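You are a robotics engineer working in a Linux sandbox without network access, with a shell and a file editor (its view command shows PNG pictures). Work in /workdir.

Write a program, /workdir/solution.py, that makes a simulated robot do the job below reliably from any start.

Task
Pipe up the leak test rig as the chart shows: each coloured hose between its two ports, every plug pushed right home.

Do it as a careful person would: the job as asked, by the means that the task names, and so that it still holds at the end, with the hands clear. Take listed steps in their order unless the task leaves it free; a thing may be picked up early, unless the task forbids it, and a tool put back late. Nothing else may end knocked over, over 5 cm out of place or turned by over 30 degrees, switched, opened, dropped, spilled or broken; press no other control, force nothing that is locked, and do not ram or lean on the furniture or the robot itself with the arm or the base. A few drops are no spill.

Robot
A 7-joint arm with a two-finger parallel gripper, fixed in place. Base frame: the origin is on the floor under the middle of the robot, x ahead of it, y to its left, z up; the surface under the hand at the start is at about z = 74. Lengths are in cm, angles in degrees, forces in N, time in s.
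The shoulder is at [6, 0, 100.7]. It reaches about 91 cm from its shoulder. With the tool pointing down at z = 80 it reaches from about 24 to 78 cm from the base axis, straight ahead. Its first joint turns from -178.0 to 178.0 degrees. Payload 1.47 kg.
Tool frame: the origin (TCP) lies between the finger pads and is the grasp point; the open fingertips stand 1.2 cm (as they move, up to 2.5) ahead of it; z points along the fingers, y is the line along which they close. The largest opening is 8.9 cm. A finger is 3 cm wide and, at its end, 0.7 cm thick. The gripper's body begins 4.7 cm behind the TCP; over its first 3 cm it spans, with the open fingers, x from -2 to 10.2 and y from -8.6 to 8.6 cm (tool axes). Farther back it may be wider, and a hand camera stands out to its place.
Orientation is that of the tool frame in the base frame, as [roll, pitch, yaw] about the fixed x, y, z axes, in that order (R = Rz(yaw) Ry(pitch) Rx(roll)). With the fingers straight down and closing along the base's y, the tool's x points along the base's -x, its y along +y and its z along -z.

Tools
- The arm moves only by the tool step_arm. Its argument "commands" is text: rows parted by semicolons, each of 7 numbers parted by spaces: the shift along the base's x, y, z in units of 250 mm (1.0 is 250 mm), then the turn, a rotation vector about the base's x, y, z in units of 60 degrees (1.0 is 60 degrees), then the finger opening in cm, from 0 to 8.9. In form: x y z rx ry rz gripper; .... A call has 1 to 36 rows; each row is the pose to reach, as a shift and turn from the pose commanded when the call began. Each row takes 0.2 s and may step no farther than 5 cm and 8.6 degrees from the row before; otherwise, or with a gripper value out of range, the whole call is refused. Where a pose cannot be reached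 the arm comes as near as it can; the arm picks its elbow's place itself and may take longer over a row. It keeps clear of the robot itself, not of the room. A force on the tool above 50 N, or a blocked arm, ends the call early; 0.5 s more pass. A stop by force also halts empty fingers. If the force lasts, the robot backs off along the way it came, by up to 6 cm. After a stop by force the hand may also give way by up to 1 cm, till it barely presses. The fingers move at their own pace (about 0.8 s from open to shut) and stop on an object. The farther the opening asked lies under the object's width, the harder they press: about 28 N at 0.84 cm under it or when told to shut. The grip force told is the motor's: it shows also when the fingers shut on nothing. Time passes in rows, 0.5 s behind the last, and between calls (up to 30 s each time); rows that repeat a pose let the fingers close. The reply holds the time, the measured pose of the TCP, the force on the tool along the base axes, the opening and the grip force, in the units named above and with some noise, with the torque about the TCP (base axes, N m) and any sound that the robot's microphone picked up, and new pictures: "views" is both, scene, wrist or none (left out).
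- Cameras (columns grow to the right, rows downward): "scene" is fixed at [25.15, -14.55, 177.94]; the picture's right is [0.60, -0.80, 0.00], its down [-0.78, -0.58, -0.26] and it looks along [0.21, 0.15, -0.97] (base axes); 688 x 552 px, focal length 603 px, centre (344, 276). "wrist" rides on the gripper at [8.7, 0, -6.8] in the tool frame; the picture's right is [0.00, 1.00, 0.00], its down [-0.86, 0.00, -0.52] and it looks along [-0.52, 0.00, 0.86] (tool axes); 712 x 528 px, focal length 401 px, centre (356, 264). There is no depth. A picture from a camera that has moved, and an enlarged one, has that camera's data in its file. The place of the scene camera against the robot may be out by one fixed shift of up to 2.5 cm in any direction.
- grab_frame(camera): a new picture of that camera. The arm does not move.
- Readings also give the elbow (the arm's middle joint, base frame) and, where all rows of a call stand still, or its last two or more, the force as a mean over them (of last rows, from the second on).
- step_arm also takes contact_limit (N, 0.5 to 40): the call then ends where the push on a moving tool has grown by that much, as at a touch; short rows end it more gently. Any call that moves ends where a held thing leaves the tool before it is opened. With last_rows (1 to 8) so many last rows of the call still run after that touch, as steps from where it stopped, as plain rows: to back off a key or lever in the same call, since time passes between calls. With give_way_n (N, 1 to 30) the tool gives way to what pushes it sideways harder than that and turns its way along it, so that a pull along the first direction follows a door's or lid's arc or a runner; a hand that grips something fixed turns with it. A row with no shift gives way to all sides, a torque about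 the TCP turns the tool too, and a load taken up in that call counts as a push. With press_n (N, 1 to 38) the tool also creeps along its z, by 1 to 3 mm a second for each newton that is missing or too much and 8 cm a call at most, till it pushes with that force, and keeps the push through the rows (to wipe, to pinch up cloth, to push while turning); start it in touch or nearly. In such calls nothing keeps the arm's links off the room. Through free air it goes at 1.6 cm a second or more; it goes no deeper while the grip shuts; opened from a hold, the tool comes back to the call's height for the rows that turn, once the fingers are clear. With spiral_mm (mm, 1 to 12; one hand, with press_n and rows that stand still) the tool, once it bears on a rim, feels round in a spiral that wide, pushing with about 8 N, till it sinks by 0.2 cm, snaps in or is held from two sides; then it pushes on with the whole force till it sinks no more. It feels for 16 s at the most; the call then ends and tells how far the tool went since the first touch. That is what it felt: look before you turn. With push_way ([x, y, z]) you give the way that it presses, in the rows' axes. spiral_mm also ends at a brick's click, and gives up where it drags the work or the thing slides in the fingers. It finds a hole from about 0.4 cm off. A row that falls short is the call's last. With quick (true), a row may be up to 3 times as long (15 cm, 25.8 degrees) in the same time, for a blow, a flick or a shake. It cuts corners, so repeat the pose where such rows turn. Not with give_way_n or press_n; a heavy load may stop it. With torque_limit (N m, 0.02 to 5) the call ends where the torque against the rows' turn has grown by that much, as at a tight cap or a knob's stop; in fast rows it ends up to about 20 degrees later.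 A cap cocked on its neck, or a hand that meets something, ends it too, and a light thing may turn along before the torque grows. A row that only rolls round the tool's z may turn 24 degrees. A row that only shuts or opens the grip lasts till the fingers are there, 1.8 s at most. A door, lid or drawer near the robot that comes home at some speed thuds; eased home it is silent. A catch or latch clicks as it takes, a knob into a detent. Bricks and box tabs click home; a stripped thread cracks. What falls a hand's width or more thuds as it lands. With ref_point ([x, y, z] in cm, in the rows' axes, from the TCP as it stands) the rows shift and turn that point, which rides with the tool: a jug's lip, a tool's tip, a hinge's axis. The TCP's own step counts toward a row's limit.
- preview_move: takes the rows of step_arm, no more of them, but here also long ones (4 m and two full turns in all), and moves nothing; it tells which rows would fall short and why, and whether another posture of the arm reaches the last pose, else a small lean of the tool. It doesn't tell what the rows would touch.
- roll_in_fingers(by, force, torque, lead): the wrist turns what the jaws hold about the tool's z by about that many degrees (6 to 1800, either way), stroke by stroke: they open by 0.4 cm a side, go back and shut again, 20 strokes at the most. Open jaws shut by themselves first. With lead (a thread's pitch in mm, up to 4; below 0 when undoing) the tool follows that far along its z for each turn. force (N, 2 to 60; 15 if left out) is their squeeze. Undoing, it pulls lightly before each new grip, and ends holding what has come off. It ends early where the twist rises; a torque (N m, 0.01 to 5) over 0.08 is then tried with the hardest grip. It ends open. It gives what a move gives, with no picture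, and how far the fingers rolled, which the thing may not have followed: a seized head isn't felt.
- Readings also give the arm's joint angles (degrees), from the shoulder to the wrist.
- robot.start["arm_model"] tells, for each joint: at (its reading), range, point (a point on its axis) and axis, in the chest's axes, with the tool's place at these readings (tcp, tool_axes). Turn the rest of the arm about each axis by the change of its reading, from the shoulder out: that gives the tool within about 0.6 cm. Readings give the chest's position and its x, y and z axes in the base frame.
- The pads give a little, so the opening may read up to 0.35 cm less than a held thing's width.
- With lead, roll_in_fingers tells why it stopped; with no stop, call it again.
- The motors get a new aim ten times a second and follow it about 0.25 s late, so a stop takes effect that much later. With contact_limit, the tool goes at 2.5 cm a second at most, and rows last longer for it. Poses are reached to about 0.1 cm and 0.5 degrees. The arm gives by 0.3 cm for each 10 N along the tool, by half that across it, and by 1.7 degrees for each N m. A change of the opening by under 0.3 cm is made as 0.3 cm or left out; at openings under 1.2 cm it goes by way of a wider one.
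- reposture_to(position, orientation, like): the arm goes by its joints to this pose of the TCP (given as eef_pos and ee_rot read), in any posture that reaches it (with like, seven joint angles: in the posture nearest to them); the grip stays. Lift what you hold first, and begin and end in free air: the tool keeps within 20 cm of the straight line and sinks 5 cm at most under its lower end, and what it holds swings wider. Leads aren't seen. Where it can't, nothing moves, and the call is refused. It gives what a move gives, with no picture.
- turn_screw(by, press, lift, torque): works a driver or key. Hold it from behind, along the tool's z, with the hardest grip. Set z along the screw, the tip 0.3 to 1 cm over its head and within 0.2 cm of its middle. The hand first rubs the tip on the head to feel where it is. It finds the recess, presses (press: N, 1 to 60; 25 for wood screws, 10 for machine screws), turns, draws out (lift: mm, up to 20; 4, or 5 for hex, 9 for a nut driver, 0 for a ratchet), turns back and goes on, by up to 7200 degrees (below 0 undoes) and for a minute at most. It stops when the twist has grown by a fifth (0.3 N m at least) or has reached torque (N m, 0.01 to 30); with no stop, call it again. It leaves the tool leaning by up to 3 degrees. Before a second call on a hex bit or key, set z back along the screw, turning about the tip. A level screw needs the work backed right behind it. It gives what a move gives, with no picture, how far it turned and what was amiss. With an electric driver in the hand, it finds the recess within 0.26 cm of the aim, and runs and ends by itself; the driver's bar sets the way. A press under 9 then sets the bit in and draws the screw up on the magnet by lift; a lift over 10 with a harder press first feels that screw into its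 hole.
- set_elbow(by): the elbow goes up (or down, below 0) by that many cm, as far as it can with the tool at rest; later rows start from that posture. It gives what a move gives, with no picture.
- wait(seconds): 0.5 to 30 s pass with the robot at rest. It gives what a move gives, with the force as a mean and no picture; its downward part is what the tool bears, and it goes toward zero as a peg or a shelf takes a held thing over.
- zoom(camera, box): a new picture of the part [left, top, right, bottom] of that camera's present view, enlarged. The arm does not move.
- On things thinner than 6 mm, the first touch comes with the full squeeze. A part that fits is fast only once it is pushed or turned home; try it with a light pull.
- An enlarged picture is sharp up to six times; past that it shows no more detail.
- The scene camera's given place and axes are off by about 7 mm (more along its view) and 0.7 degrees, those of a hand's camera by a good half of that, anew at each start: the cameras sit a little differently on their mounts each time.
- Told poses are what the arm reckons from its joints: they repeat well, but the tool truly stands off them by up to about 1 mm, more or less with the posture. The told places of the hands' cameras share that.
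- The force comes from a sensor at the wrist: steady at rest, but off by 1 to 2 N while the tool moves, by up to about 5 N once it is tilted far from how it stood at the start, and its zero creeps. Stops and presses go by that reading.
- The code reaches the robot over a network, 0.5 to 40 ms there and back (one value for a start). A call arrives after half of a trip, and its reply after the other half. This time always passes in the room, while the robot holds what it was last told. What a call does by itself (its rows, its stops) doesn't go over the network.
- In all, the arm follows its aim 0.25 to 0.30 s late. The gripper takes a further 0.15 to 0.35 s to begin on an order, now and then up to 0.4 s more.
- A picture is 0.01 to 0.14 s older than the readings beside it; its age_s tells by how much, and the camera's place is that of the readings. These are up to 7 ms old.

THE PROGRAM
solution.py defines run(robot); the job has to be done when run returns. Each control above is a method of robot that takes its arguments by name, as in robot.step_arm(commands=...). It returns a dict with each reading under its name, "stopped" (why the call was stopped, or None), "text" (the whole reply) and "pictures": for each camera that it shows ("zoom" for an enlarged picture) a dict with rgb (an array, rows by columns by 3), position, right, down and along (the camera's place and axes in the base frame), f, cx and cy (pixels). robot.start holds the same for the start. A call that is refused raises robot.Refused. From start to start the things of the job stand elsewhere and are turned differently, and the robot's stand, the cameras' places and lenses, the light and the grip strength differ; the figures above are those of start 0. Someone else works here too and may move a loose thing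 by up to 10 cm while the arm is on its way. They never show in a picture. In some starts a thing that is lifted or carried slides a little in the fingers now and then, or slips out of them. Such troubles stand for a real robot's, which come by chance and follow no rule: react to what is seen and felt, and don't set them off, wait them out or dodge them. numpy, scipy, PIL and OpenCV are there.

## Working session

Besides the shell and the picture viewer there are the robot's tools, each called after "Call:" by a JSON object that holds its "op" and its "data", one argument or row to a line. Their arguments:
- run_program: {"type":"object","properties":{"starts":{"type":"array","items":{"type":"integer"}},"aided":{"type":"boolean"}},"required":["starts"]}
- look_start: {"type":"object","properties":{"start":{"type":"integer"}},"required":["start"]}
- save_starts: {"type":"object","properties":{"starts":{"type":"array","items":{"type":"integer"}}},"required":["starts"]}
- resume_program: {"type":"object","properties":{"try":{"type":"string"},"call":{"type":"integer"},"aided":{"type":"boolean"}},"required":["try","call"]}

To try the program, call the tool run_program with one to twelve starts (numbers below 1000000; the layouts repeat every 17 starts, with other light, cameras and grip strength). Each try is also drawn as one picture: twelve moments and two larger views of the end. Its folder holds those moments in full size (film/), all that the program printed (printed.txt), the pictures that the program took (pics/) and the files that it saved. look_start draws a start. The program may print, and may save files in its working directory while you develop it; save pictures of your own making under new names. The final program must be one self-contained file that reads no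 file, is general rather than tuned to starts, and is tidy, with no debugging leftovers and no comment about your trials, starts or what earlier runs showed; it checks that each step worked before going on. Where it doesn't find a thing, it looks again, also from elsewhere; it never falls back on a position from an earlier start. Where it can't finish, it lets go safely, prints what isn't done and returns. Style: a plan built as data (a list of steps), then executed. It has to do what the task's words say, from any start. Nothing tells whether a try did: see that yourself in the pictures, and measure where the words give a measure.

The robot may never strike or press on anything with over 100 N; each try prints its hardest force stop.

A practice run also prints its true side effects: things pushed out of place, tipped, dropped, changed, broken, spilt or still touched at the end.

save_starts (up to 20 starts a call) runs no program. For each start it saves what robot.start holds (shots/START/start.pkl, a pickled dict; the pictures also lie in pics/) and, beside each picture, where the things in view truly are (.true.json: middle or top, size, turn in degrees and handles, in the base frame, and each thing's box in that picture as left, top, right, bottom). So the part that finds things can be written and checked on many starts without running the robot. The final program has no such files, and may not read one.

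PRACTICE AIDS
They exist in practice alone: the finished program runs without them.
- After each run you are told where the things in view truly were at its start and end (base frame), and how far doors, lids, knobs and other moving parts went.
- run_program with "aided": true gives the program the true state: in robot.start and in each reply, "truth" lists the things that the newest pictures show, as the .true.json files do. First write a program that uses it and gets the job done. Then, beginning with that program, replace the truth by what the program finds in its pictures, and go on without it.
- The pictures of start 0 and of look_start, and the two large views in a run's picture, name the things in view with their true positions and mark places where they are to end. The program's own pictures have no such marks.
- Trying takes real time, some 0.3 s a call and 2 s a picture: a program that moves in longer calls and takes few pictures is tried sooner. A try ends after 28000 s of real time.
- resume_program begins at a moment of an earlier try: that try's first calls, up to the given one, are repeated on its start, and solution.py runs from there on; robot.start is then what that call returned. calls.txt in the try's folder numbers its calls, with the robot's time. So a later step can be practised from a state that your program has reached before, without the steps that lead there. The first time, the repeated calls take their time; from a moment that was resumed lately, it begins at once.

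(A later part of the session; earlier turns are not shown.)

Call:
{"op": "run_program", "data": {
  "starts": [0,8,10,13],
  "aided": true
}}

```text
start 0: the program ran to its end; ended at 828 s after 405 calls; force stops 0; side effects: yellow hose b is still touched; blue hose is still touched; picture: runs/012_start0/film.png
truly, at the start (base frame, cm): blue air hose middle [39.6, 20.5, 74.5]; blue hose plug middle [30.5, 18.1, 74.7], turned -86.0 degrees; blue hose plug middle [30.8, 13.9, 74.7], turned -86.0 degrees; red air hose middle [41.1, -21.4, 74.3]; red hose plug middle [30.4, -19.5, 74.7], turned -64.0 degrees; red hose plug middle [32.2, -23.2, 74.7], turned -64.0 degrees; yellow air hose middle [44.0, 37.6, 74.3]; yellow hose plug middle [34.8, 43.2, 74.7], turned -110.0 degrees; yellow hose plug middle [33.4, 39.2, 74.7], turned -110.0 degrees; green air hose middle [51.8, 21.7, 74.3]; green hose plug middle [41.1, 22.8, 74.8], turned -85.0 degrees; green hose plug middle [41.5, 18.6, 74.8], turned -85.0 degrees; white air hose middle [43.6, -37.8, 74.3]; white hose plug middle [34.4, -32.3, 74.7], turned -109.0 degrees; white hose plug middle [33.0, -36.3, 74.7], turned -109.0 degrees
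truly, at the end (base frame, cm): blue air hose middle [39.5, 12.0, 78.3]; blue hose plug middle [39.2, 2.7, 74.9], turned 169.0 degrees; blue hose plug middle [46.6, 12.6, 79.3], turned 15.0 degrees; red air hose middle [46.8, 4.6, 77.8]; red hose plug middle [55.5, 2.8, 79.6], turned 113.0 degrees; yellow air hose middle [29.0, 4.9, 75.1]; yellow hose plug middle [36.7, -2.9, 74.7], turned 56.0 degrees; yellow hose plug middle [32.9, 12.1, 75.1], turned -156.0 degrees; green air hose middle [51.8, 21.7, 74.4]; green hose plug middle [41.2, 21.3, 74.8], turned -74.0 degrees; green hose plug middle [41.8, 17.5, 74.8], turned -80.0 degrees; white air hose middle [43.6, -37.8, 74.3]; white hose plug middle [34.4, -32.3, 74.7], turned -109.0 degrees; white hose plug middle [33.0, -36.3, 74.7], turned -109.0 degrees
blue to AIR: the plug did not snap in
blue to IN: the plug did not snap in
blue to IN: the fingers did not shut on the plug alone
blue to IN: the plug did not snap in
Not done: blue is not in IN
red to OPEN: the plug did not snap in
red to OPEN: the plug did not snap in
red to OPEN: the plug did not snap in
Not done: red is not in OPEN
red to A: the plug slipped out
red to A: the plug did not snap in
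yellow to SHUT: the plug did not snap in
yellow to SHUT: the plug did not snap in
yellow to SHUT: the plug did not snap in
WATCHDOG
filled 2 clock 828.3 calls 405 real 1511

start 8: the program ran to its end; ended at 905 s after 482 calls; force stops 0; side effects: green hose a is still touched; picture: runs/012_start8/film.png
truly, at the start (base frame, cm): blue air hose middle [29.8, 65.6, 75.2]; blue hose plug middle [26.0, 60.4, 74.7], turned -40.0 degrees; blue hose plug middle [29.2, 57.6, 74.7], turned -41.0 degrees; red air hose middle [68.2, 30.3, 75.0]; red hose plug middle [60.1, 24.5, 74.9], turned 116.0 degrees; red hose plug middle [61.2, 22.2, 74.7], turned 144.0 degrees; yellow air hose middle [22.5, 72.5, 74.5]; yellow hose plug middle [11.7, 69.8, 74.8], turned -65.0 degrees; yellow hose plug middle [14.5, 65.5, 75.2], turned -63.0 degrees; green air hose middle [18.0, 68.2, 74.5]; green hose plug middle [14.0, 58.7, 74.7], turned -11.0 degrees; green hose plug middle [17.2, 57.3, 74.7], turned -12.0 degrees; white air hose middle [66.7, 23.0, 74.9]; white hose plug middle [66.1, 12.5, 74.8], turned 8.0 degrees; white hose plug middle [69.5, 12.7, 74.8], turned 4.0 degrees; hose chart middle [50.5, 65.2, 87.3], turned -41.0 degrees
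truly, at the end (base frame, cm): blue air hose middle [27.8, 42.0, 77.8]; blue hose plug middle [31.2, 49.0, 79.2], turned 44.0 degrees; blue hose plug middle [31.9, 37.9, 74.9], turned 85.0 degrees; red air hose middle [69.1, 30.4, 75.1]; red hose plug middle [60.9, 24.7, 74.9], turned 116.0 degrees; red hose plug middle [61.9, 22.7, 74.8], turned 142.0 degrees; yellow air hose middle [40.1, 42.4, 84.4]; yellow hose plug middle [47.8, 44.8, 79.7], turned 52.0 degrees; yellow hose plug middle [35.4, 37.1, 75.9], turned -8.0 degrees; green air hose middle [45.9, 25.3, 84.9]; green hose plug middle [51.6, 27.3, 85.5], turned -129.0 degrees; green hose plug middle [38.3, 30.5, 75.9], turned 108.0 degrees; white air hose middle [67.3, 23.2, 74.9]; white hose plug middle [66.2, 12.6, 74.8], turned 5.0 degrees; white hose plug middle [69.5, 12.7, 74.8], turned 2.0 degrees; hose chart middle [50.5, 65.2, 87.3], turned -41.0 degrees
blue to AIR: the plug did not snap in
blue to AIR: the plug did not snap in
blue to IN: the plug did not snap in
blue to IN: the plug did not snap in
blue to IN: the plug did not snap in
Not done: blue is not in IN
red to OPEN: something is under the fingers
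red to OPEN: something is under the fingers
red to OPEN: something is under the fingers
Not done: red is not in OPEN
red to A: something is under the fingers
red to A: something is under the fingers
red to A: something is under the fingers
Not done: red is not in A
yellow to SHUT: the plug did not snap in
yellow to SHUT: the plug did not snap in
yellow to SHUT: the arm cannot get there
Not done: yellow is not in SHUT
green to SENSE: something is under the fingers
green to SENSE: something is under the fingers
green to SENSE: the plug did not snap in
WATCHDOG
filled 2 clock 905.0 calls 479 real 1502

start 10: the program ran to its end; ended at 856 s after 469 calls; force stops 2, the hardest at 50 N; side effects: green hose a is still touched; picture: runs/012_start10/film.png
truly, at the start (base frame, cm): blue air hose middle [20.9, 42.9, 74.8]; blue hose plug middle [14.0, 34.9, 74.7], turned -34.0 degrees; blue hose plug middle [17.5, 32.6, 74.7], turned -34.0 degrees; red air hose middle [43.9, 24.9, 77.8]; red hose plug middle [39.7, 17.1, 74.8], turned -35.0 degrees; red hose plug middle [43.4, 15.0, 74.7], turned -32.0 degrees; yellow air hose middle [6.4, 65.2, 74.3]; yellow hose plug middle [-0.8, 57.2, 74.7], turned -31.0 degrees; yellow hose plug middle [2.8, 55.1, 74.7], turned -31.0 degrees; green air hose middle [19.9, 47.1, 74.3]; green hose plug middle [10.2, 42.7, 74.7], turned -55.0 degrees; green hose plug middle [12.5, 39.2, 74.7], turned -55.0 degrees; white air hose middle [79.6, 15.0, 74.3]; white hose plug middle [68.9, 15.7, 74.7], turned -83.0 degrees; white hose plug middle [69.4, 11.5, 74.7], turned -83.0 degrees; hose chart middle [55.3, 60.0, 87.3], turned -52.0 degrees
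truly, at the end (base frame, cm): blue air hose middle [19.7, 39.4, 77.9]; blue hose plug middle [10.5, 33.5, 75.0], turned -161.0 degrees; blue hose plug middle [27.6, 45.4, 79.2], turned 70.0 degrees; red air hose middle [14.5, 33.5, 76.1]; red hose plug middle [21.2, 38.3, 74.8], turned 139.0 degrees; red hose plug middle [21.0, 34.8, 74.7], turned 172.0 degrees; yellow air hose middle [36.1, 36.4, 84.4]; yellow hose plug middle [44.3, 41.2, 79.6], turned -17.0 degrees; yellow hose plug middle [31.2, 40.5, 79.2], turned 92.0 degrees; green air hose middle [19.6, 47.3, 74.3]; green hose plug middle [9.7, 43.1, 74.7], turned -57.0 degrees; green hose plug middle [11.3, 41.0, 74.8], turned -64.0 degrees; white air hose middle [79.6, 15.0, 74.3]; white hose plug middle [68.9, 15.7, 74.7], turned -83.0 degrees; white hose plug middle [69.4, 11.5, 74.7], turned -83.0 degrees
blue to AIR: the plug did not snap in
blue to IN: the plug did not snap in
blue to IN: the plug is no longer where it was seen
blue to IN: the plug did not snap in
Not done: blue is not in IN
red to OPEN: the plug did not snap in
red to OPEN: the plug did not snap in
red to OPEN: something is under the fingers
Not done: red is not in OPEN
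red to A: something is under the fingers
red to A: something is under the fingers
red to A: the arm cannot get there
Not done: red is not in A
yellow to SHUT: the plug did not snap in
yellow to SHUT: the plug did not snap in
yellow to B: the plug did not snap in
green to SENSE: something is under the fingers
green to SENSE: something is under the fingers
green to SENSE: the arm cannot get there
Not done: green is not in SENSE
WATCHDOG
filled 3 clock 855.9 calls 463 real 1501

start 13: the program ran to its end; ended at 834 s after 427 calls; force stops 0; side effects: none; picture: runs/012_start13/film.png
truly, at the start (base frame, cm): blue air hose middle [28.2, 54.1, 74.3]; blue hose plug middle [19.0, 51.1, 74.7], turned -80.0 degrees; blue hose plug middle [19.8, 47.0, 74.7], turned -80.0 degrees; red air hose middle [67.2, 22.5, 74.5]; red hose plug middle [56.2, 22.0, 74.7], turned -77.0 degrees; red hose plug middle [57.9, 17.4, 74.8], turned -74.0 degrees; yellow air hose middle [17.1, 58.3, 74.7]; yellow hose plug middle [7.7, 53.0, 74.7], turned -47.0 degrees; yellow hose plug middle [10.5, 49.9, 74.7], turned -47.0 degrees; green air hose middle [20.2, 70.3, 74.3]; green hose plug middle [14.7, 61.0, 74.7], turned -19.0 degrees; green hose plug middle [18.7, 59.6, 74.7], turned -19.0 degrees; white air hose middle [58.1, 18.1, 74.3]; white hose plug middle [47.4, 17.0, 74.7], turned -74.0 degrees; white hose plug middle [48.7, 13.0, 74.7], turned -73.0 degrees
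truly, at the end (base frame, cm): blue air hose middle [26.3, 38.0, 75.2]; blue hose plug middle [25.4, 51.1, 74.8], turned 22.0 degrees; blue hose plug middle [31.3, 39.1, 75.0], turned 49.0 degrees; red air hose middle [26.7, 46.1, 77.7]; red hose plug middle [38.5, 44.2, 75.8], turned -121.0 degrees; red hose plug middle [30.1, 37.5, 75.0], turned -105.0 degrees; yellow air hose middle [26.7, 43.0, 81.4]; yellow hose plug middle [31.4, 33.6, 74.9], turned 20.0 degrees; yellow hose plug middle [34.7, 44.1, 79.2], turned 50.0 degrees; green air hose middle [17.3, 58.6, 74.3]; green hose plug middle [6.6, 57.3, 74.8], turned -70.0 degrees; green hose plug middle [8.4, 51.9, 74.7], turned -62.0 degrees; white air hose middle [58.4, 13.6, 74.3]; white hose plug middle [50.5, 20.4, 74.7], turned -118.0 degrees; white hose plug middle [49.2, 19.1, 74.8], turned -130.0 degrees; folded blue t-shirt middle [-11.1, 85.2, 76.9], turned -44.0 degrees
blue to AIR: the plug did not snap in
blue to AIR: the plug did not snap in
blue to AIR: the plug did not snap in
Not done: blue is not in AIR
blue to IN: the plug did not snap in
blue to IN: the plug did not snap in
blue to IN: the plug did not snap in
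Not done: blue is not in IN
red to OPEN: the plug slipped out
red to OPEN: the plug did not snap in
red to OPEN: the plug did not snap in
Not done: red is not in OPEN
red to A: something is under the fingers
red to A: the plug did not snap in
red to A: the plug slipped out
Not done: red is not in A
yellow to B: something is under the fingers
yellow to B: the fingers did not shut on the plug alone
yellow to B: something is under the fingers
Not done: yellow is not in B
WATCHDOG
filled 1 clock 834.3 calls 427 real 1500
```

```bash
cd /workdir; ls; wc -l src/*.py; cat src/a_base.py
```

```text
__pycache__
ba0.py
col.py
dev.py
g.py
load.py
my
pics
runs
sheet.py
shots
solution.py
spy.py
src
start0
t1.py
t2.py
t3.py
t4.py
t5.py
t6.py
t7.py
tr.sh
  319 src/a_base.py
   87 src/b_rig.py
  152 src/c_plug.py
  155 src/d_room.py
  342 src/e_job.py
 1055 total
"""Pipes up the leak test rig: five hoses, ten push-in plugs."""
import itertools

import cv2
import numpy as np
from scipy import ndimage
from scipy.optimize import least_squares
from scipy.spatial import cKDTree
from scipy.spatial.transform import Rotation, Slerp

UP = np.array([0.0, 0.0, 1.0])

# The rig in its own frame: u to the right, v to the back, w above the table; port B is at u = v = 0.
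PORTS = {
    "IN": (-10.0, 0.0, 4.7), "A": (-5.0, 0.0, 4.7), "B": (0.0, 0.0, 4.7),
    "C": (5.0, 0.0, 4.7), "D": (10.0, 0.0, 4.7),
    "AIR": (-14.8, -8.8, 4.3), "SHUT": (-8.8, -9.8, 4.3), "OPEN": (-1.8, -9.8, 4.3),
    "FILL": (10.5, -9.8, 4.3), "SENSE": (15.0, -9.8, 4.3),
}
NOMINAL_TABLE = 74.0

COLOURS = ("blue", "red", "yellow", "green", "white")
# Hue, its spread and the least saturation.
HUES = {"blue": (218, 14, 0.42), "green": (136, 24, 0.44), "red": (6, 11, 0.46),
        "yellow": (47.5, 6, 0.58), "brass": (40, 12, 0.38)}

# A plug along its axis, from its middle towards its tip.
TIP, FACE, SHOULDER, TAIL = 2.4, 0.9, -1.5, -2.45
BODY_RADIUS, STEM_RADIUS = 0.75, 0.28

# The hand in the tool frame.
LENS = np.array([8.7, 0.0, -6.8])
LENS_AXIS = np.array([-0.5155, 0.0, 0.8569])


class Trouble(Exception):
    """A step did not work out."""


def unit(v):
    v = np.asarray(v, float)
    return v / np.linalg.norm(v)


def heading(degrees):
    return np.array([np.cos(np.radians(degrees)), np.sin(np.radians(degrees)), 0.0])


def azimuth(v):
    return np.degrees(np.arctan2(v[1], v[0]))


def wrap(degrees):
    return (degrees + 180.0) % 360.0 - 180.0


def ramp(x, zero, one):
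    return np.clip((x - zero) / (one - zero), 0, 1)


def sample(layer, pixels, outside=0.0):
    return ndimage.map_coordinates(layer, [pixels[..., 1], pixels[..., 0]], order=1, cval=outside)


def turn_between(a, b):
    return np.degrees(Rotation.from_matrix(b @ a.T).magnitude())


def hand_frame(side, tilt=0.0):
    """Tool axes with the camera towards azimuth `side`; `tilt` swings the fingers that way."""
    h, a = heading(side), np.radians(tilt)
    z = h * np.sin(a) - UP * np.cos(a)
    x = h * np.cos(a) + UP * np.sin(a)
    return np.column_stack([x, np.cross(z, x), z])


def viewpoint(target, side, tilt, distance):
    """The tool pose whose camera looks at `target`."""
    R = hand_frame(side, tilt)
    return target - R @ (LENS + LENS_AXIS * distance), R


class Kinematics:
    def __init__(self, start):
        model = start["arm_model"]
        self.zero = np.array(model["at"], float)
        self.limits = np.array(model["range"], float)
        self.chest = np.array(start["chest position"], float)
        self.points = np.array(model["point"], float) + self.chest
        self.axes = np.array([unit(a) for a in model["axis"]])
        self.skews = [np.cross(np.eye(3), a) for a in self.axes]
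        self.tcp = np.array(model["tcp"], float) + self.chest
        self.tool = Rotation.from_matrix(np.array(model["tool_axes"], float).T).as_matrix()
        self.shoulder = self.points[0]

    def forward(self, q):
        """Tool position and axes, and each joint's point and axis."""
        R, t, points, axes = np.eye(3), np.zeros(3), [], []
        for angle, p, a, K in zip(np.radians(q - self.zero), self.points, self.axes, self.skews):
            points.append(R @ p + t)
            axes.append(R @ a)
            E = np.eye(3) + np.sin(angle) * K + (1 - np.cos(angle)) * K @ K
            t, R = t + R @ (p - E @ p), R @ E
        return R @ self.tcp + t, R @ self.tool, np.array(points), np.array(axes)

    def solve(self, p, R, seed):
        """Joint angles near `seed` with the elbow high, or None."""
        q = np.array(seed, float)
        low, high = self.limits[:, 0] + 3, self.limits[:, 1] - 3
        low[3], high[3] = 25.0, 153.0
        for i in range(45):
            x, Rq, points, axes = self.forward(q)
            error = np.r_[p - x, 20 * cv2.Rodrigues(R @ Rq.T)[0].ravel()]
            J = np.vstack([np.cross(axes, x - points).T, 20 * axes.T])
            free = ~(((q <= low) & (J.T @ error < 0)) | ((q >= high) & (J.T @ error > 0)))
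            J = J * free
            inverse = J.T @ np.linalg.inv(J @ J.T + 0.5 * np.eye(6))
            pull = np.zeros(7)
            pull[2] = -0.4 * np.radians(q[2]) * (i < 20)
            step = np.degrees(inverse @ (error - J @ pull) + pull)
            largest = np.abs(step).max()
            q = np.clip(q + step * min(1.0, 25.0 / (largest + 1e-9)), low, high)
            if largest < 0.05:
                break
        return q if np.linalg.norm(error) < 0.15 and abs(q[2]) < 50 else None

    def posture(self, p, R, near=None):
        """An upright posture for this tool pose, or None if it is out of reach."""
        wrist = p - 24.7 * R[:, 2] - self.shoulder
        if not 32 < np.linalg.norm(wrist) < 71 or np.linalg.norm(wrist[:2]) < 19:
            return None
        bearing = azimuth(wrist)
        roll = -wrap(azimuth(R[:, 1]) + 90 - bearing)
        rolls = [roll] if abs(roll) < 140 else [roll, -roll]
        found = [self.solve(p, R, [bearing, 10, 0, 105, 0, 70, np.clip(r, -165, 165)]) for r in rolls]
        found = [q for q in found if q is not None and q[1] > -55 and abs(q[2]) < 30 and abs(q[4]) < 110 and -25 < q[5] < 165]
        ideal = np.zeros(7) if near is None else np.asarray(near)
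        return min(found, key=lambda q: abs(q[2]) + 0.1 * abs(q[6] - ideal[6]), default=None)


def colour_cast(rgb):
    """The channel gains that the picture's grey things show."""
    sample = rgb[::4, ::4].reshape(-1, 3).astype(np.float32)
    top = sample.max(axis=1)
    greys = sample[(top - sample.min(axis=1) < 0.24 * top) & (top > 45) & (top < 235)]
    if len(greys) < 500:
        return np.ones(3, np.float32)
    return np.median(greys / greys.mean(axis=1, keepdims=True), axis=0)


class Picture:
    """A picture with its camera; `mount` corrects the camera's told place."""

    def __init__(self, data, mount=np.zeros(6), cast=None):
        self.cast = colour_cast(data["rgb"]) if cast is None else cast
        self.image = cv2.GaussianBlur(data["rgb"].astype(np.float32) / self.cast, (0, 0), 0.6)
        self.size = np.array(self.image.shape[1::-1])
        self.layers = {}
        self.f = float(data["f"])
        self.centre = np.array([data["cx"], data["cy"]], float) - 0.5
        self.told = np.array(data["position"], float), np.column_stack([data["right"], data["down"], data["along"]])
        self.set_mount(mount)

    def set_mount(self, mount):
        position, axes = self.told
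        self.position = position + axes @ mount[:3]
        self.axes = axes @ cv2.Rodrigues(np.array(mount[3:6], float))[0]

    def project(self, points):
        local = (points - self.position) @ self.axes
        return self.centre + self.f * local[..., :2] / np.maximum(local[..., 2:], 1e-3)

    def rays(self, pixels):
        flat = (np.asarray(pixels, float) - self.centre) / self.f
        return flat @ self.axes[:, :2].T + self.axes[:, 2]

    def on_level(self, pixels, z):
        rays = self.rays(pixels)
        return self.position + rays * (z - self.position[2]) / np.minimum(rays[..., 2:], -1e-3)

    def shows(self, points, margin=0):
        uv = self.project(points)
        return np.all((uv >= margin) & (uv <= self.size - 1 - margin), axis=-1)

    def share(self, colour):
        """How far each pixel has this colour, 0 to 1."""
        if colour not in self.layers:
            hue, saturation, value = cv2.split(cv2.cvtColor(self.image, cv2.COLOR_RGB2HSV))
            if colour == "white":
                dull = value[(saturation < 0.2) & (value > 40)]
                table = np.percentile(dull, 25) if dull.size else 80.0
                layer = ramp(saturation, 0.24, 0.16) * ramp(value, 1.4 * table, 1.8 * table)
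            else:
                middle, width, least = HUES[colour]
                layer = ramp(np.abs(wrap(hue - middle)), 1.4 * width, width)
                layer *= ramp(saturation, least - 0.1, least) * ramp(value, 22, 40)
            self.layers[colour] = layer
        return self.layers[colour]

    def hoses(self):
        """How far each pixel has the colour of any hose."""
        if "hoses" not in self.layers:
            self.layers["hoses"] = np.max([self.share(colour) for colour in COLOURS], axis=0)
        return self.layers["hoses"]

    def strands(self, colour, scale):
        """The thin things of this colour, a little widened; `scale` is in pixels for each cm."""
        def disc(width):
            return cv2.getStructuringElement(cv2.MORPH_ELLIPSE, (int(width * scale) | 1,) * 2)
        mask = (self.share(colour) > 0.5).astype(np.uint8)
        broad = cv2.dilate(cv2.morphologyEx(mask, cv2.MORPH_OPEN, disc(2.0)), disc(1.0))
        thin = cv2.morphologyEx(mask & (1 - broad), cv2.MORPH_OPEN, disc(0.25))
        return cv2.dilate(thin, disc(0.4)).astype(np.float32)

    def contrast(self, colour):
        """A layer that drops where a thing of this colour ends."""
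        if ("contrast", colour) not in self.layers:
            r, g, b = cv2.split(self.image)
            warm = np.minimum(r, 1.3 * g) - b
            layer = {"blue": b - r, "green": g - np.maximum(r, b), "red": r - g, "yellow": warm, "brass": warm,
                     "white": np.minimum(np.minimum(r, g), b) - 0.5 * np.abs(r - b)}[colour]
            self.layers["contrast", colour] = np.sqrt(np.maximum(layer, 0) + 25)
        return self.layers["contrast", colour]


class Arm:
    """Moves and pictures, with the last reading kept."""

    def __init__(self, robot):
        self.robot = robot
        self.kin = Kinematics(robot.start)
        self.mount = np.zeros(6)
        self.cast = None
        self.jaws = 8.9
        self.take(robot.start)

    def take(self, reply):
        self.reading = reply
        self.p = np.array(reply["eef_pos"], float)
        self.R = Rotation.from_euler("xyz", reply["ee_rot"], degrees=True).as_matrix()
        self.q = np.array(reply["joint angles"], float)
        self.force = np.array(reply["wrist_force"], float)
        self.opening = float(reply["opening"])
        return reply

    def send(self, poses, **options):
        """One call with a row for each (position, axes)."""
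        rows = []
        for p, R in poses:
            turn = Rotation.from_matrix(R @ self.R.T).as_rotvec(degrees=True)
            rows.append(" ".join(f"{v:.5f}" for v in (*(p - self.p) / 25, *turn / 60, self.jaws)))
        return self.take(self.robot.step_arm(commands="; ".join(rows), **options))

    def move(self, *targets, step=4.5, turn=8.0, settle=0, **options):
        """Straight lines through the target poses; returns whether the last was reached."""
        poses, (p0, R0) = [], (self.p, self.R)
        for p, R in targets:
            spin = Rotation.from_matrix(R @ R0.T).as_rotvec()
            n = int(np.ceil(max(np.linalg.norm(p - p0) / step, np.degrees(np.linalg.norm(spin)) / turn, 1e-3)))
            poses += [(p0 + (p - p0) * k / n, Rotation.from_rotvec(spin * k / n).as_matrix() @ R0)
                      for k in range(1, n + 1)]
            p0, R0 = p, R
        poses += poses[-1:] * settle
        for first in range(0, len(poses), 36):
            chunk = poses[first:first + 36]
            self.send(chunk, **options)
            if self.reading["stopped"] or np.linalg.norm(self.p - chunk[-1][0]) > 0.45:
                return False
        return turn_between(self.R, R0) < 3

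    def swing(self, q, pose=None, splits=2):
        """By the joints to this posture, whose tool pose may be given exactly."""
        p, R = pose or self.kin.forward(q)[:2]
        angles = Rotation.from_matrix(R).as_euler("xyz", degrees=True)
        try:
            self.take(self.robot.reposture_to(position=p.tolist(), orientation=angles.tolist(), like=q.tolist()))
        except self.robot.Refused:
            if not splits:
                raise Trouble("the arm cannot get there")
            self.swing((self.q + q) / 2, None, splits - 1)
            self.swing(q, pose, splits - 1)

    def glide(self, point, *targets, step=3.5, ease=0):
        """Takes a point of the tool along straight lines, turning the way round that the joints allow.

        The pace rises and falls over `ease` rows, so that a hanging hose does not swing."""
        q0, p0, R0 = self.q, self.p, self.R
        places, turns = [p0 + R0 @ point], [R0]
        for p, R in targets:
            q = self.kin.posture(p, R, q0)
            if q is None:
                raise Trouble("out of reach")
            slack = [Rotation.from_matrix(S @ self.kin.forward(k)[1].T).as_rotvec() for S, k in ((R0, q0), (R, q))]
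            for t in np.linspace(0, 1, 21)[1:]:
                places.append((1 - t) * (p0 + R0 @ point) + t * (p + R @ point))
                correction = Rotation.from_rotvec((1 - t) * slack[0] + t * slack[1]).as_matrix()
                turns.append(correction @ self.kin.forward(q0 + t * (q - q0))[1])
            q0, p0, R0 = q, p, R
        rows = np.maximum(np.linalg.norm(np.diff(places, axis=0), axis=1) / step,
                          np.array(list(map(turn_between, turns, turns[1:]))) / 7.0)
        knots = np.r_[0, np.cumsum(rows + 1e-6)]
        pace = np.convolve(np.ones(int(np.ceil(knots[-1]))), np.ones(ease + 1))
        times = np.minimum(np.cumsum(pace) / pace.sum(), 1) * knots[-1]
        axes = Slerp(knots, Rotation.from_matrix(turns))(times).as_matrix()
        path = np.column_stack([np.interp(times, knots, column) for column in np.transpose(places)])
        if not self.move(*zip(path - axes @ point, axes), step=4.9, turn=8.4) and not self.reading["stopped"]:
            self.swing(q0, (p0, R0))

    def set_jaws(self, opening):
        self.jaws = opening
        self.send([(self.p, self.R)])

    def picture(self):
        picture = Picture(self.robot.grab_frame(camera="wrist")["pictures"]["wrist"], self.mount)
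        self.cast = picture.cast
        return picture

    def close_up(self, box):
        return Picture(self.robot.zoom(camera="wrist", box=box)["pictures"]["zoom"], self.mount, self.cast)
```

```bash
cd /workdir; cat src/b_rig.py src/c_plug.py
```

```text
def brass_rings(picture):
    """Pixel centres of brass patches with a bore in the middle."""
    r, g, b = cv2.split(picture.image)
    brass = (r - b > np.clip(0.24 * r, 18, 40)) & (g - b > 0.11 * r) & (r > 0.93 * g) & (r - g < 0.4 * r)
    outlines, nesting = cv2.findContours(brass.astype(np.uint8), cv2.RETR_CCOMP, cv2.CHAIN_APPROX_NONE)
    centres = []
    for outline, (_, _, child, parent) in zip(outlines, [] if nesting is None else nesting[0]):
        area = cv2.contourArea(outline)
        if parent >= 0 or child < 0 or area < 30 or area < 0.88 * cv2.contourArea(cv2.convexHull(outline)):
            continue
        m = cv2.moments(outline)
        centre = np.array([m["m10"], m["m01"]]) / m["m00"]
        level = picture.on_level(outline[:, 0].astype(float), NOMINAL_TABLE + 4.5)
        if 1.1 < cv2.contourArea(level[:, :2].astype(np.float32)) < 3.6 and picture.shows(level, 2).all():
            centres.append(centre)
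    return np.array(centres).reshape(-1, 2)


class Rig:
    """The rig's frame: origin on the table under port B, `right` the azimuth of its u axis."""

    def __init__(self, origin, right):
        self.origin, self.right = np.array(origin, float), float(right)
        self.table = self.origin[2]
        self.axes = np.column_stack([heading(right), heading(right + 90), UP])

    def world(self, local):
        return self.origin + np.asarray(local, float) @ self.axes.T

    def local(self, world):
        return (world - self.origin) @ self.axes

    def port(self, name):
        return self.world(PORTS[name])


def match_rig(picture):
    """The rig whose port pattern best explains the brass rings in the picture, or None."""
    seen = picture.on_level(brass_rings(picture), NOMINAL_TABLE + 4.5)[:, :2] @ [1, 1j]
    model = np.array([u + 1j * v for u, v, _ in PORTS.values()])
    best, best_score = None, 0.0
    for a, b in itertools.combinations(seen, 2):
        for i, j in itertools.permutations(range(len(model)), 2):
            span = model[j] - model[i]
            if abs(span) < 8 or abs(abs(b - a) / abs(span) - 1) > 0.06:
                continue
            spin = (b - a) / span
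            gaps = np.abs((a + (model - model[i]) * spin)[:, None] - seen).min(axis=1)
            hits = gaps < 0.6
            score = hits.sum() - gaps[hits].mean()
            if hits.sum() >= 6 and hits[:5].any() and hits[5:].sum() >= 2 and score > best_score:
                origin = a - model[i] * spin
                best, best_score = Rig([origin.real, origin.imag, NOMINAL_TABLE], np.angle(spin, deg=True)), score
    return best


def calibrate(rig, pictures):
    """Fits the rig's place and the camera's mounting to the ports in several pictures."""
    model = np.array(list(PORTS.values()))
    sightings = []
    for picture in pictures:
        picture.set_mount(np.zeros(6))
        rings = brass_rings(picture)
        gaps = np.linalg.norm(picture.on_level(rings, rig.table + 4.5)[:, None, :2] - rig.world(model)[:, :2], axis=2)
        near = gaps.min(axis=1) < 2.0
        if near.sum() >= 3:
            sightings.append((picture, model[gaps.argmin(axis=1)[near]], rings[near]))
    if len(sightings) < 3:
        raise Trouble("too few ports seen")

    def misfit(x):
        trial, errors = Rig(x[6:9], x[9]), []
        for picture, ports, rings in sightings:
            picture.set_mount(x[:6])
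            points = trial.world(ports)
            depth = (points - picture.position) @ picture.axes[:, 2:]
            errors.append(((picture.project(points) - rings) * depth / picture.f).ravel() / 0.06)
        return np.concatenate(errors + [x[:3] / 0.4, x[3:6] / 0.008])

    fit = least_squares(misfit, np.r_[np.zeros(6), rig.origin, rig.right], loss="soft_l1", x_scale="jac")
    if np.median(np.abs(fit.fun)) > 2:
        raise Trouble("the ports do not fit the rig's pattern")
    for picture in pictures:
        picture.set_mount(fit.x[:6])
    return Rig(fit.x[6:9], fit.x[9]), fit.x[:6]


class Plug:
    def __init__(self, colour, middle, axis, score=0.0):
        self.colour, self.middle, self.axis, self.score = colour, np.array(middle, float), unit(axis), score

    def at(self, along):
        return self.middle + along * self.axis


def probes(alongs, acrosses, body, brass):
    """Points beside a plug's axis, with the weight of its own colour and of brass there."""
    n = len(alongs) * len(acrosses)
    return [(s, t, body / n, brass / n) for s in alongs for t in acrosses]


LIKENESS = np.array(
    probes([-1.3, -0.8, -0.3, 0.2, 0.6], [-0.52, 0, 0.52], 0.56, 0) + probes([-2.0, -2.8, -3.4], [0], 0.16, 0)
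    + probes([-1.1, -0.3, 0.5], [-1.05, 1.05], -0.3, 0) + probes([-2.5, -3.1], [-0.75, 0.75], -0.16, 0)
    + probes([1.5, 1.8, 2.1], [0], 0, 0.28) + probes([1.55, 2.0], [-0.62, 0.62], -0.2, -0.1)
    + probes([2.9, 3.3], [0], -0.06, -0.14))


def likeness(picture, colour, middles, axes):
    """How much the picture looks like a plug at each of these poses, up to 1."""
    across = np.cross(axes, middles - picture.position)
    across /= np.linalg.norm(across, axis=-1, keepdims=True) + 1e-9
    points = middles[..., None, :] + LIKENESS[:, :1] * axes[..., None, :] + LIKENESS[:, 1:2] * across[..., None, :]
    pixels = picture.project(points)
    return (sample(picture.share(colour), pixels) @ LIKENESS[:, 2]
            + sample(picture.share("brass"), pixels) @ LIKENESS[:, 3])


def thick_spots(picture, colour, z):
    """Pixels amid patches of this colour that are about as wide as a plug."""
    mask = cv2.morphologyEx((picture.share(colour) > 0.5).astype(np.uint8), cv2.MORPH_CLOSE, np.ones((3, 3)))
    radius = cv2.GaussianBlur(cv2.distanceTransform(mask, cv2.DIST_L2, 5), (0, 0), 1.2)
    rows, columns = np.nonzero((radius > 2) & (radius >= cv2.dilate(radius, np.ones((5, 5))) - 0.3))
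    pixels = np.column_stack([columns, rows]).astype(float)
    scale = picture.f / ((picture.on_level(pixels, z) - picture.position) @ picture.axes[:, 2])
    size = radius[rows, columns] / scale
    near_brass = cv2.distanceTransform((picture.share("brass") < 0.5).astype(np.uint8), cv2.DIST_L2, 3)
    good = (size > 0.4) & (size < 1.5) & (near_brass[rows, columns] / scale < 3.5)
    spots = []
    for i in sorted(np.flatnonzero(good), key=lambda i: abs(size[i] - 0.75)):
        if len(spots) < 40 and all(np.linalg.norm(pixels[i] - other) > 0.6 * scale[i] for other in spots):
            spots.append(pixels[i])
    return spots


def outline(picture, middle, axis):
    """Points on a plug's outline as the camera sees it, their outward normals, and which are brass."""
    sight = unit(middle - picture.position)
    across = unit(np.cross(axis, sight))
    ahead = unit(axis - (axis @ sight) * sight)
    depth = np.cross(axis, across)
    rows = []
    for side in (-across, across):
        rows += [(s * axis + BODY_RADIUS * side, side, False) for s in np.linspace(SHOULDER + 0.2, FACE - 0.3, 6)]
        rows += [(-1.7 * axis + 0.62 * side, unit(side - 0.65 * ahead), False), (-2.2 * axis + 0.455 * side, side, False)]
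        rim = [FACE * axis + 0.5 * side + k * 0.41 * depth for k in (-1, 1)]
        rows += [(max(rim, key=lambda p: unit(middle + p - picture.position) @ ahead), ahead, False)] * 2
        rows += [(s * axis + STEM_RADIUS * side, side, True) for s in (1.35, 1.6)]
    for normal in (ahead, unit(ahead + 0.7 * across), unit(ahead - 0.7 * across)):
        rows.append(((TIP - STEM_RADIUS) * axis + STEM_RADIUS * normal, normal, True))
    points, normals, brass = map(np.array, zip(*rows))
    return middle + points, normals, brass


def find_edges(picture, plug, reach):
    """Near each outline point, the pixel where the plug's colour ends; and its normal and weight."""
    points, normals, brass = outline(picture, plug.middle, plug.axis)
    offsets = np.linspace(-reach, reach, 25)
    pixels = picture.project(points[:, None] + offsets[:, None] * normals[:, None])
    profile = np.where(brass[:, None], sample(picture.contrast("brass"), pixels, 5.0),
                       sample(picture.contrast(plug.colour), pixels, 5.0))
    drop = -ndimage.gaussian_filter1d(profile, 1.2, axis=1, order=1, mode="nearest")
    drop = np.maximum(drop * np.exp(-0.5 * (offsets / reach) ** 2), 0)
    peak = np.where(drop > 0.6 * drop.max(axis=1, keepdims=True), drop, 0) + 1e-9
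    shift = peak @ offsets / peak.sum(axis=1)
    edges = picture.project(points + shift[:, None] * normals)
    way = pixels[:, -1] - pixels[:, 0]
    way /= np.linalg.norm(way, axis=1, keepdims=True) + 1e-9
    fall = profile[:, :8].max(axis=1) - profile[:, -8:].min(axis=1)
    return edges, way, ramp(fall, 0.4, 2.0) * picture.shows(points, 4)


def fit_plug(guess, pictures, stiffness, frame=np.eye(3), reaches=(0.4, 0.25, 0.16)):
    """Fits a plug's outline to the pictures; `stiffness` holds its middle and axis to the guess along `frame`."""
    def moved(x):
        return Plug(guess.colour, guess.middle + frame @ x[:3], guess.axis + frame @ x[3:])

    def misfit(x, found):
        trial, errors = moved(x), [x * stiffness, [10 * guess.axis @ frame @ x[3:]]]
        for picture, (edges, way, weight) in zip(pictures, found):
            points = outline(picture, trial.middle, trial.axis)[0]
            scale = picture.f / np.linalg.norm(trial.middle - picture.position)
            gap = np.sum((picture.project(points) - edges) * way, axis=1) / (0.5 + 0.012 * scale)
            errors.append(weight * np.sign(gap) * np.sqrt(2 * np.log1p(gap ** 2 / 2)))
        return np.concatenate(errors)

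    x = np.zeros(6)
    for reach in reaches:
        found = [find_edges(picture, moved(x), reach) for picture in pictures]
        x = least_squares(misfit, x, args=(found,), max_nfev=8, x_scale=0.1).x
    plug = moved(x)
    plug.score = float(np.mean([likeness(p, plug.colour, plug.middle, plug.axis) for p in pictures]))
    return plug


AXES = np.array([np.cos(np.radians(dip)) * heading(side) - np.sin(np.radians(dip)) * UP
                 for dip, gap in ((0, 12), (22, 15), (-22, 20), (45, 20), (68, 36), (88, 360))
                 for side in range(0, 360, gap)])


def find_plugs(pictures, colour, room, least=0.62):
    """Loose plugs of this colour, likeliest first; one picture finds only those that lie flat on the table."""
    table, stereo = room.rig.table, len(pictures) > 1
    heights = np.array([0.75, 1.3, 2.0, 2.8, 3.6, 4.4, 5.2, 6.1, 7.0, 8.0, 9.2, 0.0, -1.0, -2.2, -3.5, -5.0])
    heights, axes = (heights, AXES) if stereo else (heights[:1], AXES[AXES[:, 2] == 0])
    guesses = []
    for picture in pictures:
        for pixel in thick_spots(picture, colour, table + 1.5):
            spots = np.array([picture.on_level(pixel, table + h) for h in heights])
            votes = sum(sample(other.share(colour), other.project(spots)) > 0.5 for other in pictures)
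            spots = spots[(votes >= 1 + stereo) & room.may_hold_plug(spots)]
            if not len(spots):
                continue
            middles = spots[:, None, None] + np.array([-0.1, 0.35, 0.8])[:, None, None] * axes
            scores = np.mean([likeness(other, colour, middles, np.broadcast_to(axes, middles.shape))
                              for other in pictures], axis=0)
            scores -= 0.04 * np.abs(axes[:, 2]) + 0.01 * np.abs(spots[:, None, None, 2] - table - 0.75)
            best = np.unravel_index(scores.argmax(), scores.shape)
            guesses.append(Plug(colour, middles[best], axes[best[2]], scores[best]))
    stiffness = np.array([1, 1, 1, 2, 2, 2] if stereo else [1, 1, 50, 2, 2, 100], float)
    fits = []
    for guess in sorted(guesses, key=lambda g: -g.score):
        if guess.score > least - 0.15 and len(fits) < 6 and all(np.linalg.norm(guess.at(-0.3) - p.at(-0.3)) > 1.3 for p in fits):
            fits.append(fit_plug(guess, pictures, stiffness))

    def merit(plug):
        gap = min(end[2] - room.floor_under(end) for end in (plug.at(TIP), plug.at(SHOULDER)))
        return plug.score - 0.06 * np.clip(gap - 1.2, 0, 4)

    def overlap(a, b):
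        return any(np.linalg.norm(np.cross(b.at(-0.3) - p.position, unit(a.at(-0.3) - p.position))) < 1.0 for p in pictures)

    plugs = []
    for plug in sorted(fits, key=merit, reverse=True):
        if plug.score > least and room.may_hold_plug(plug.middle) and not any(overlap(plug, other) for other in plugs):
            plugs.append(plug)
    return [plug for plug in plugs[:2] if plug.score > plugs[0].score - 0.2]
```

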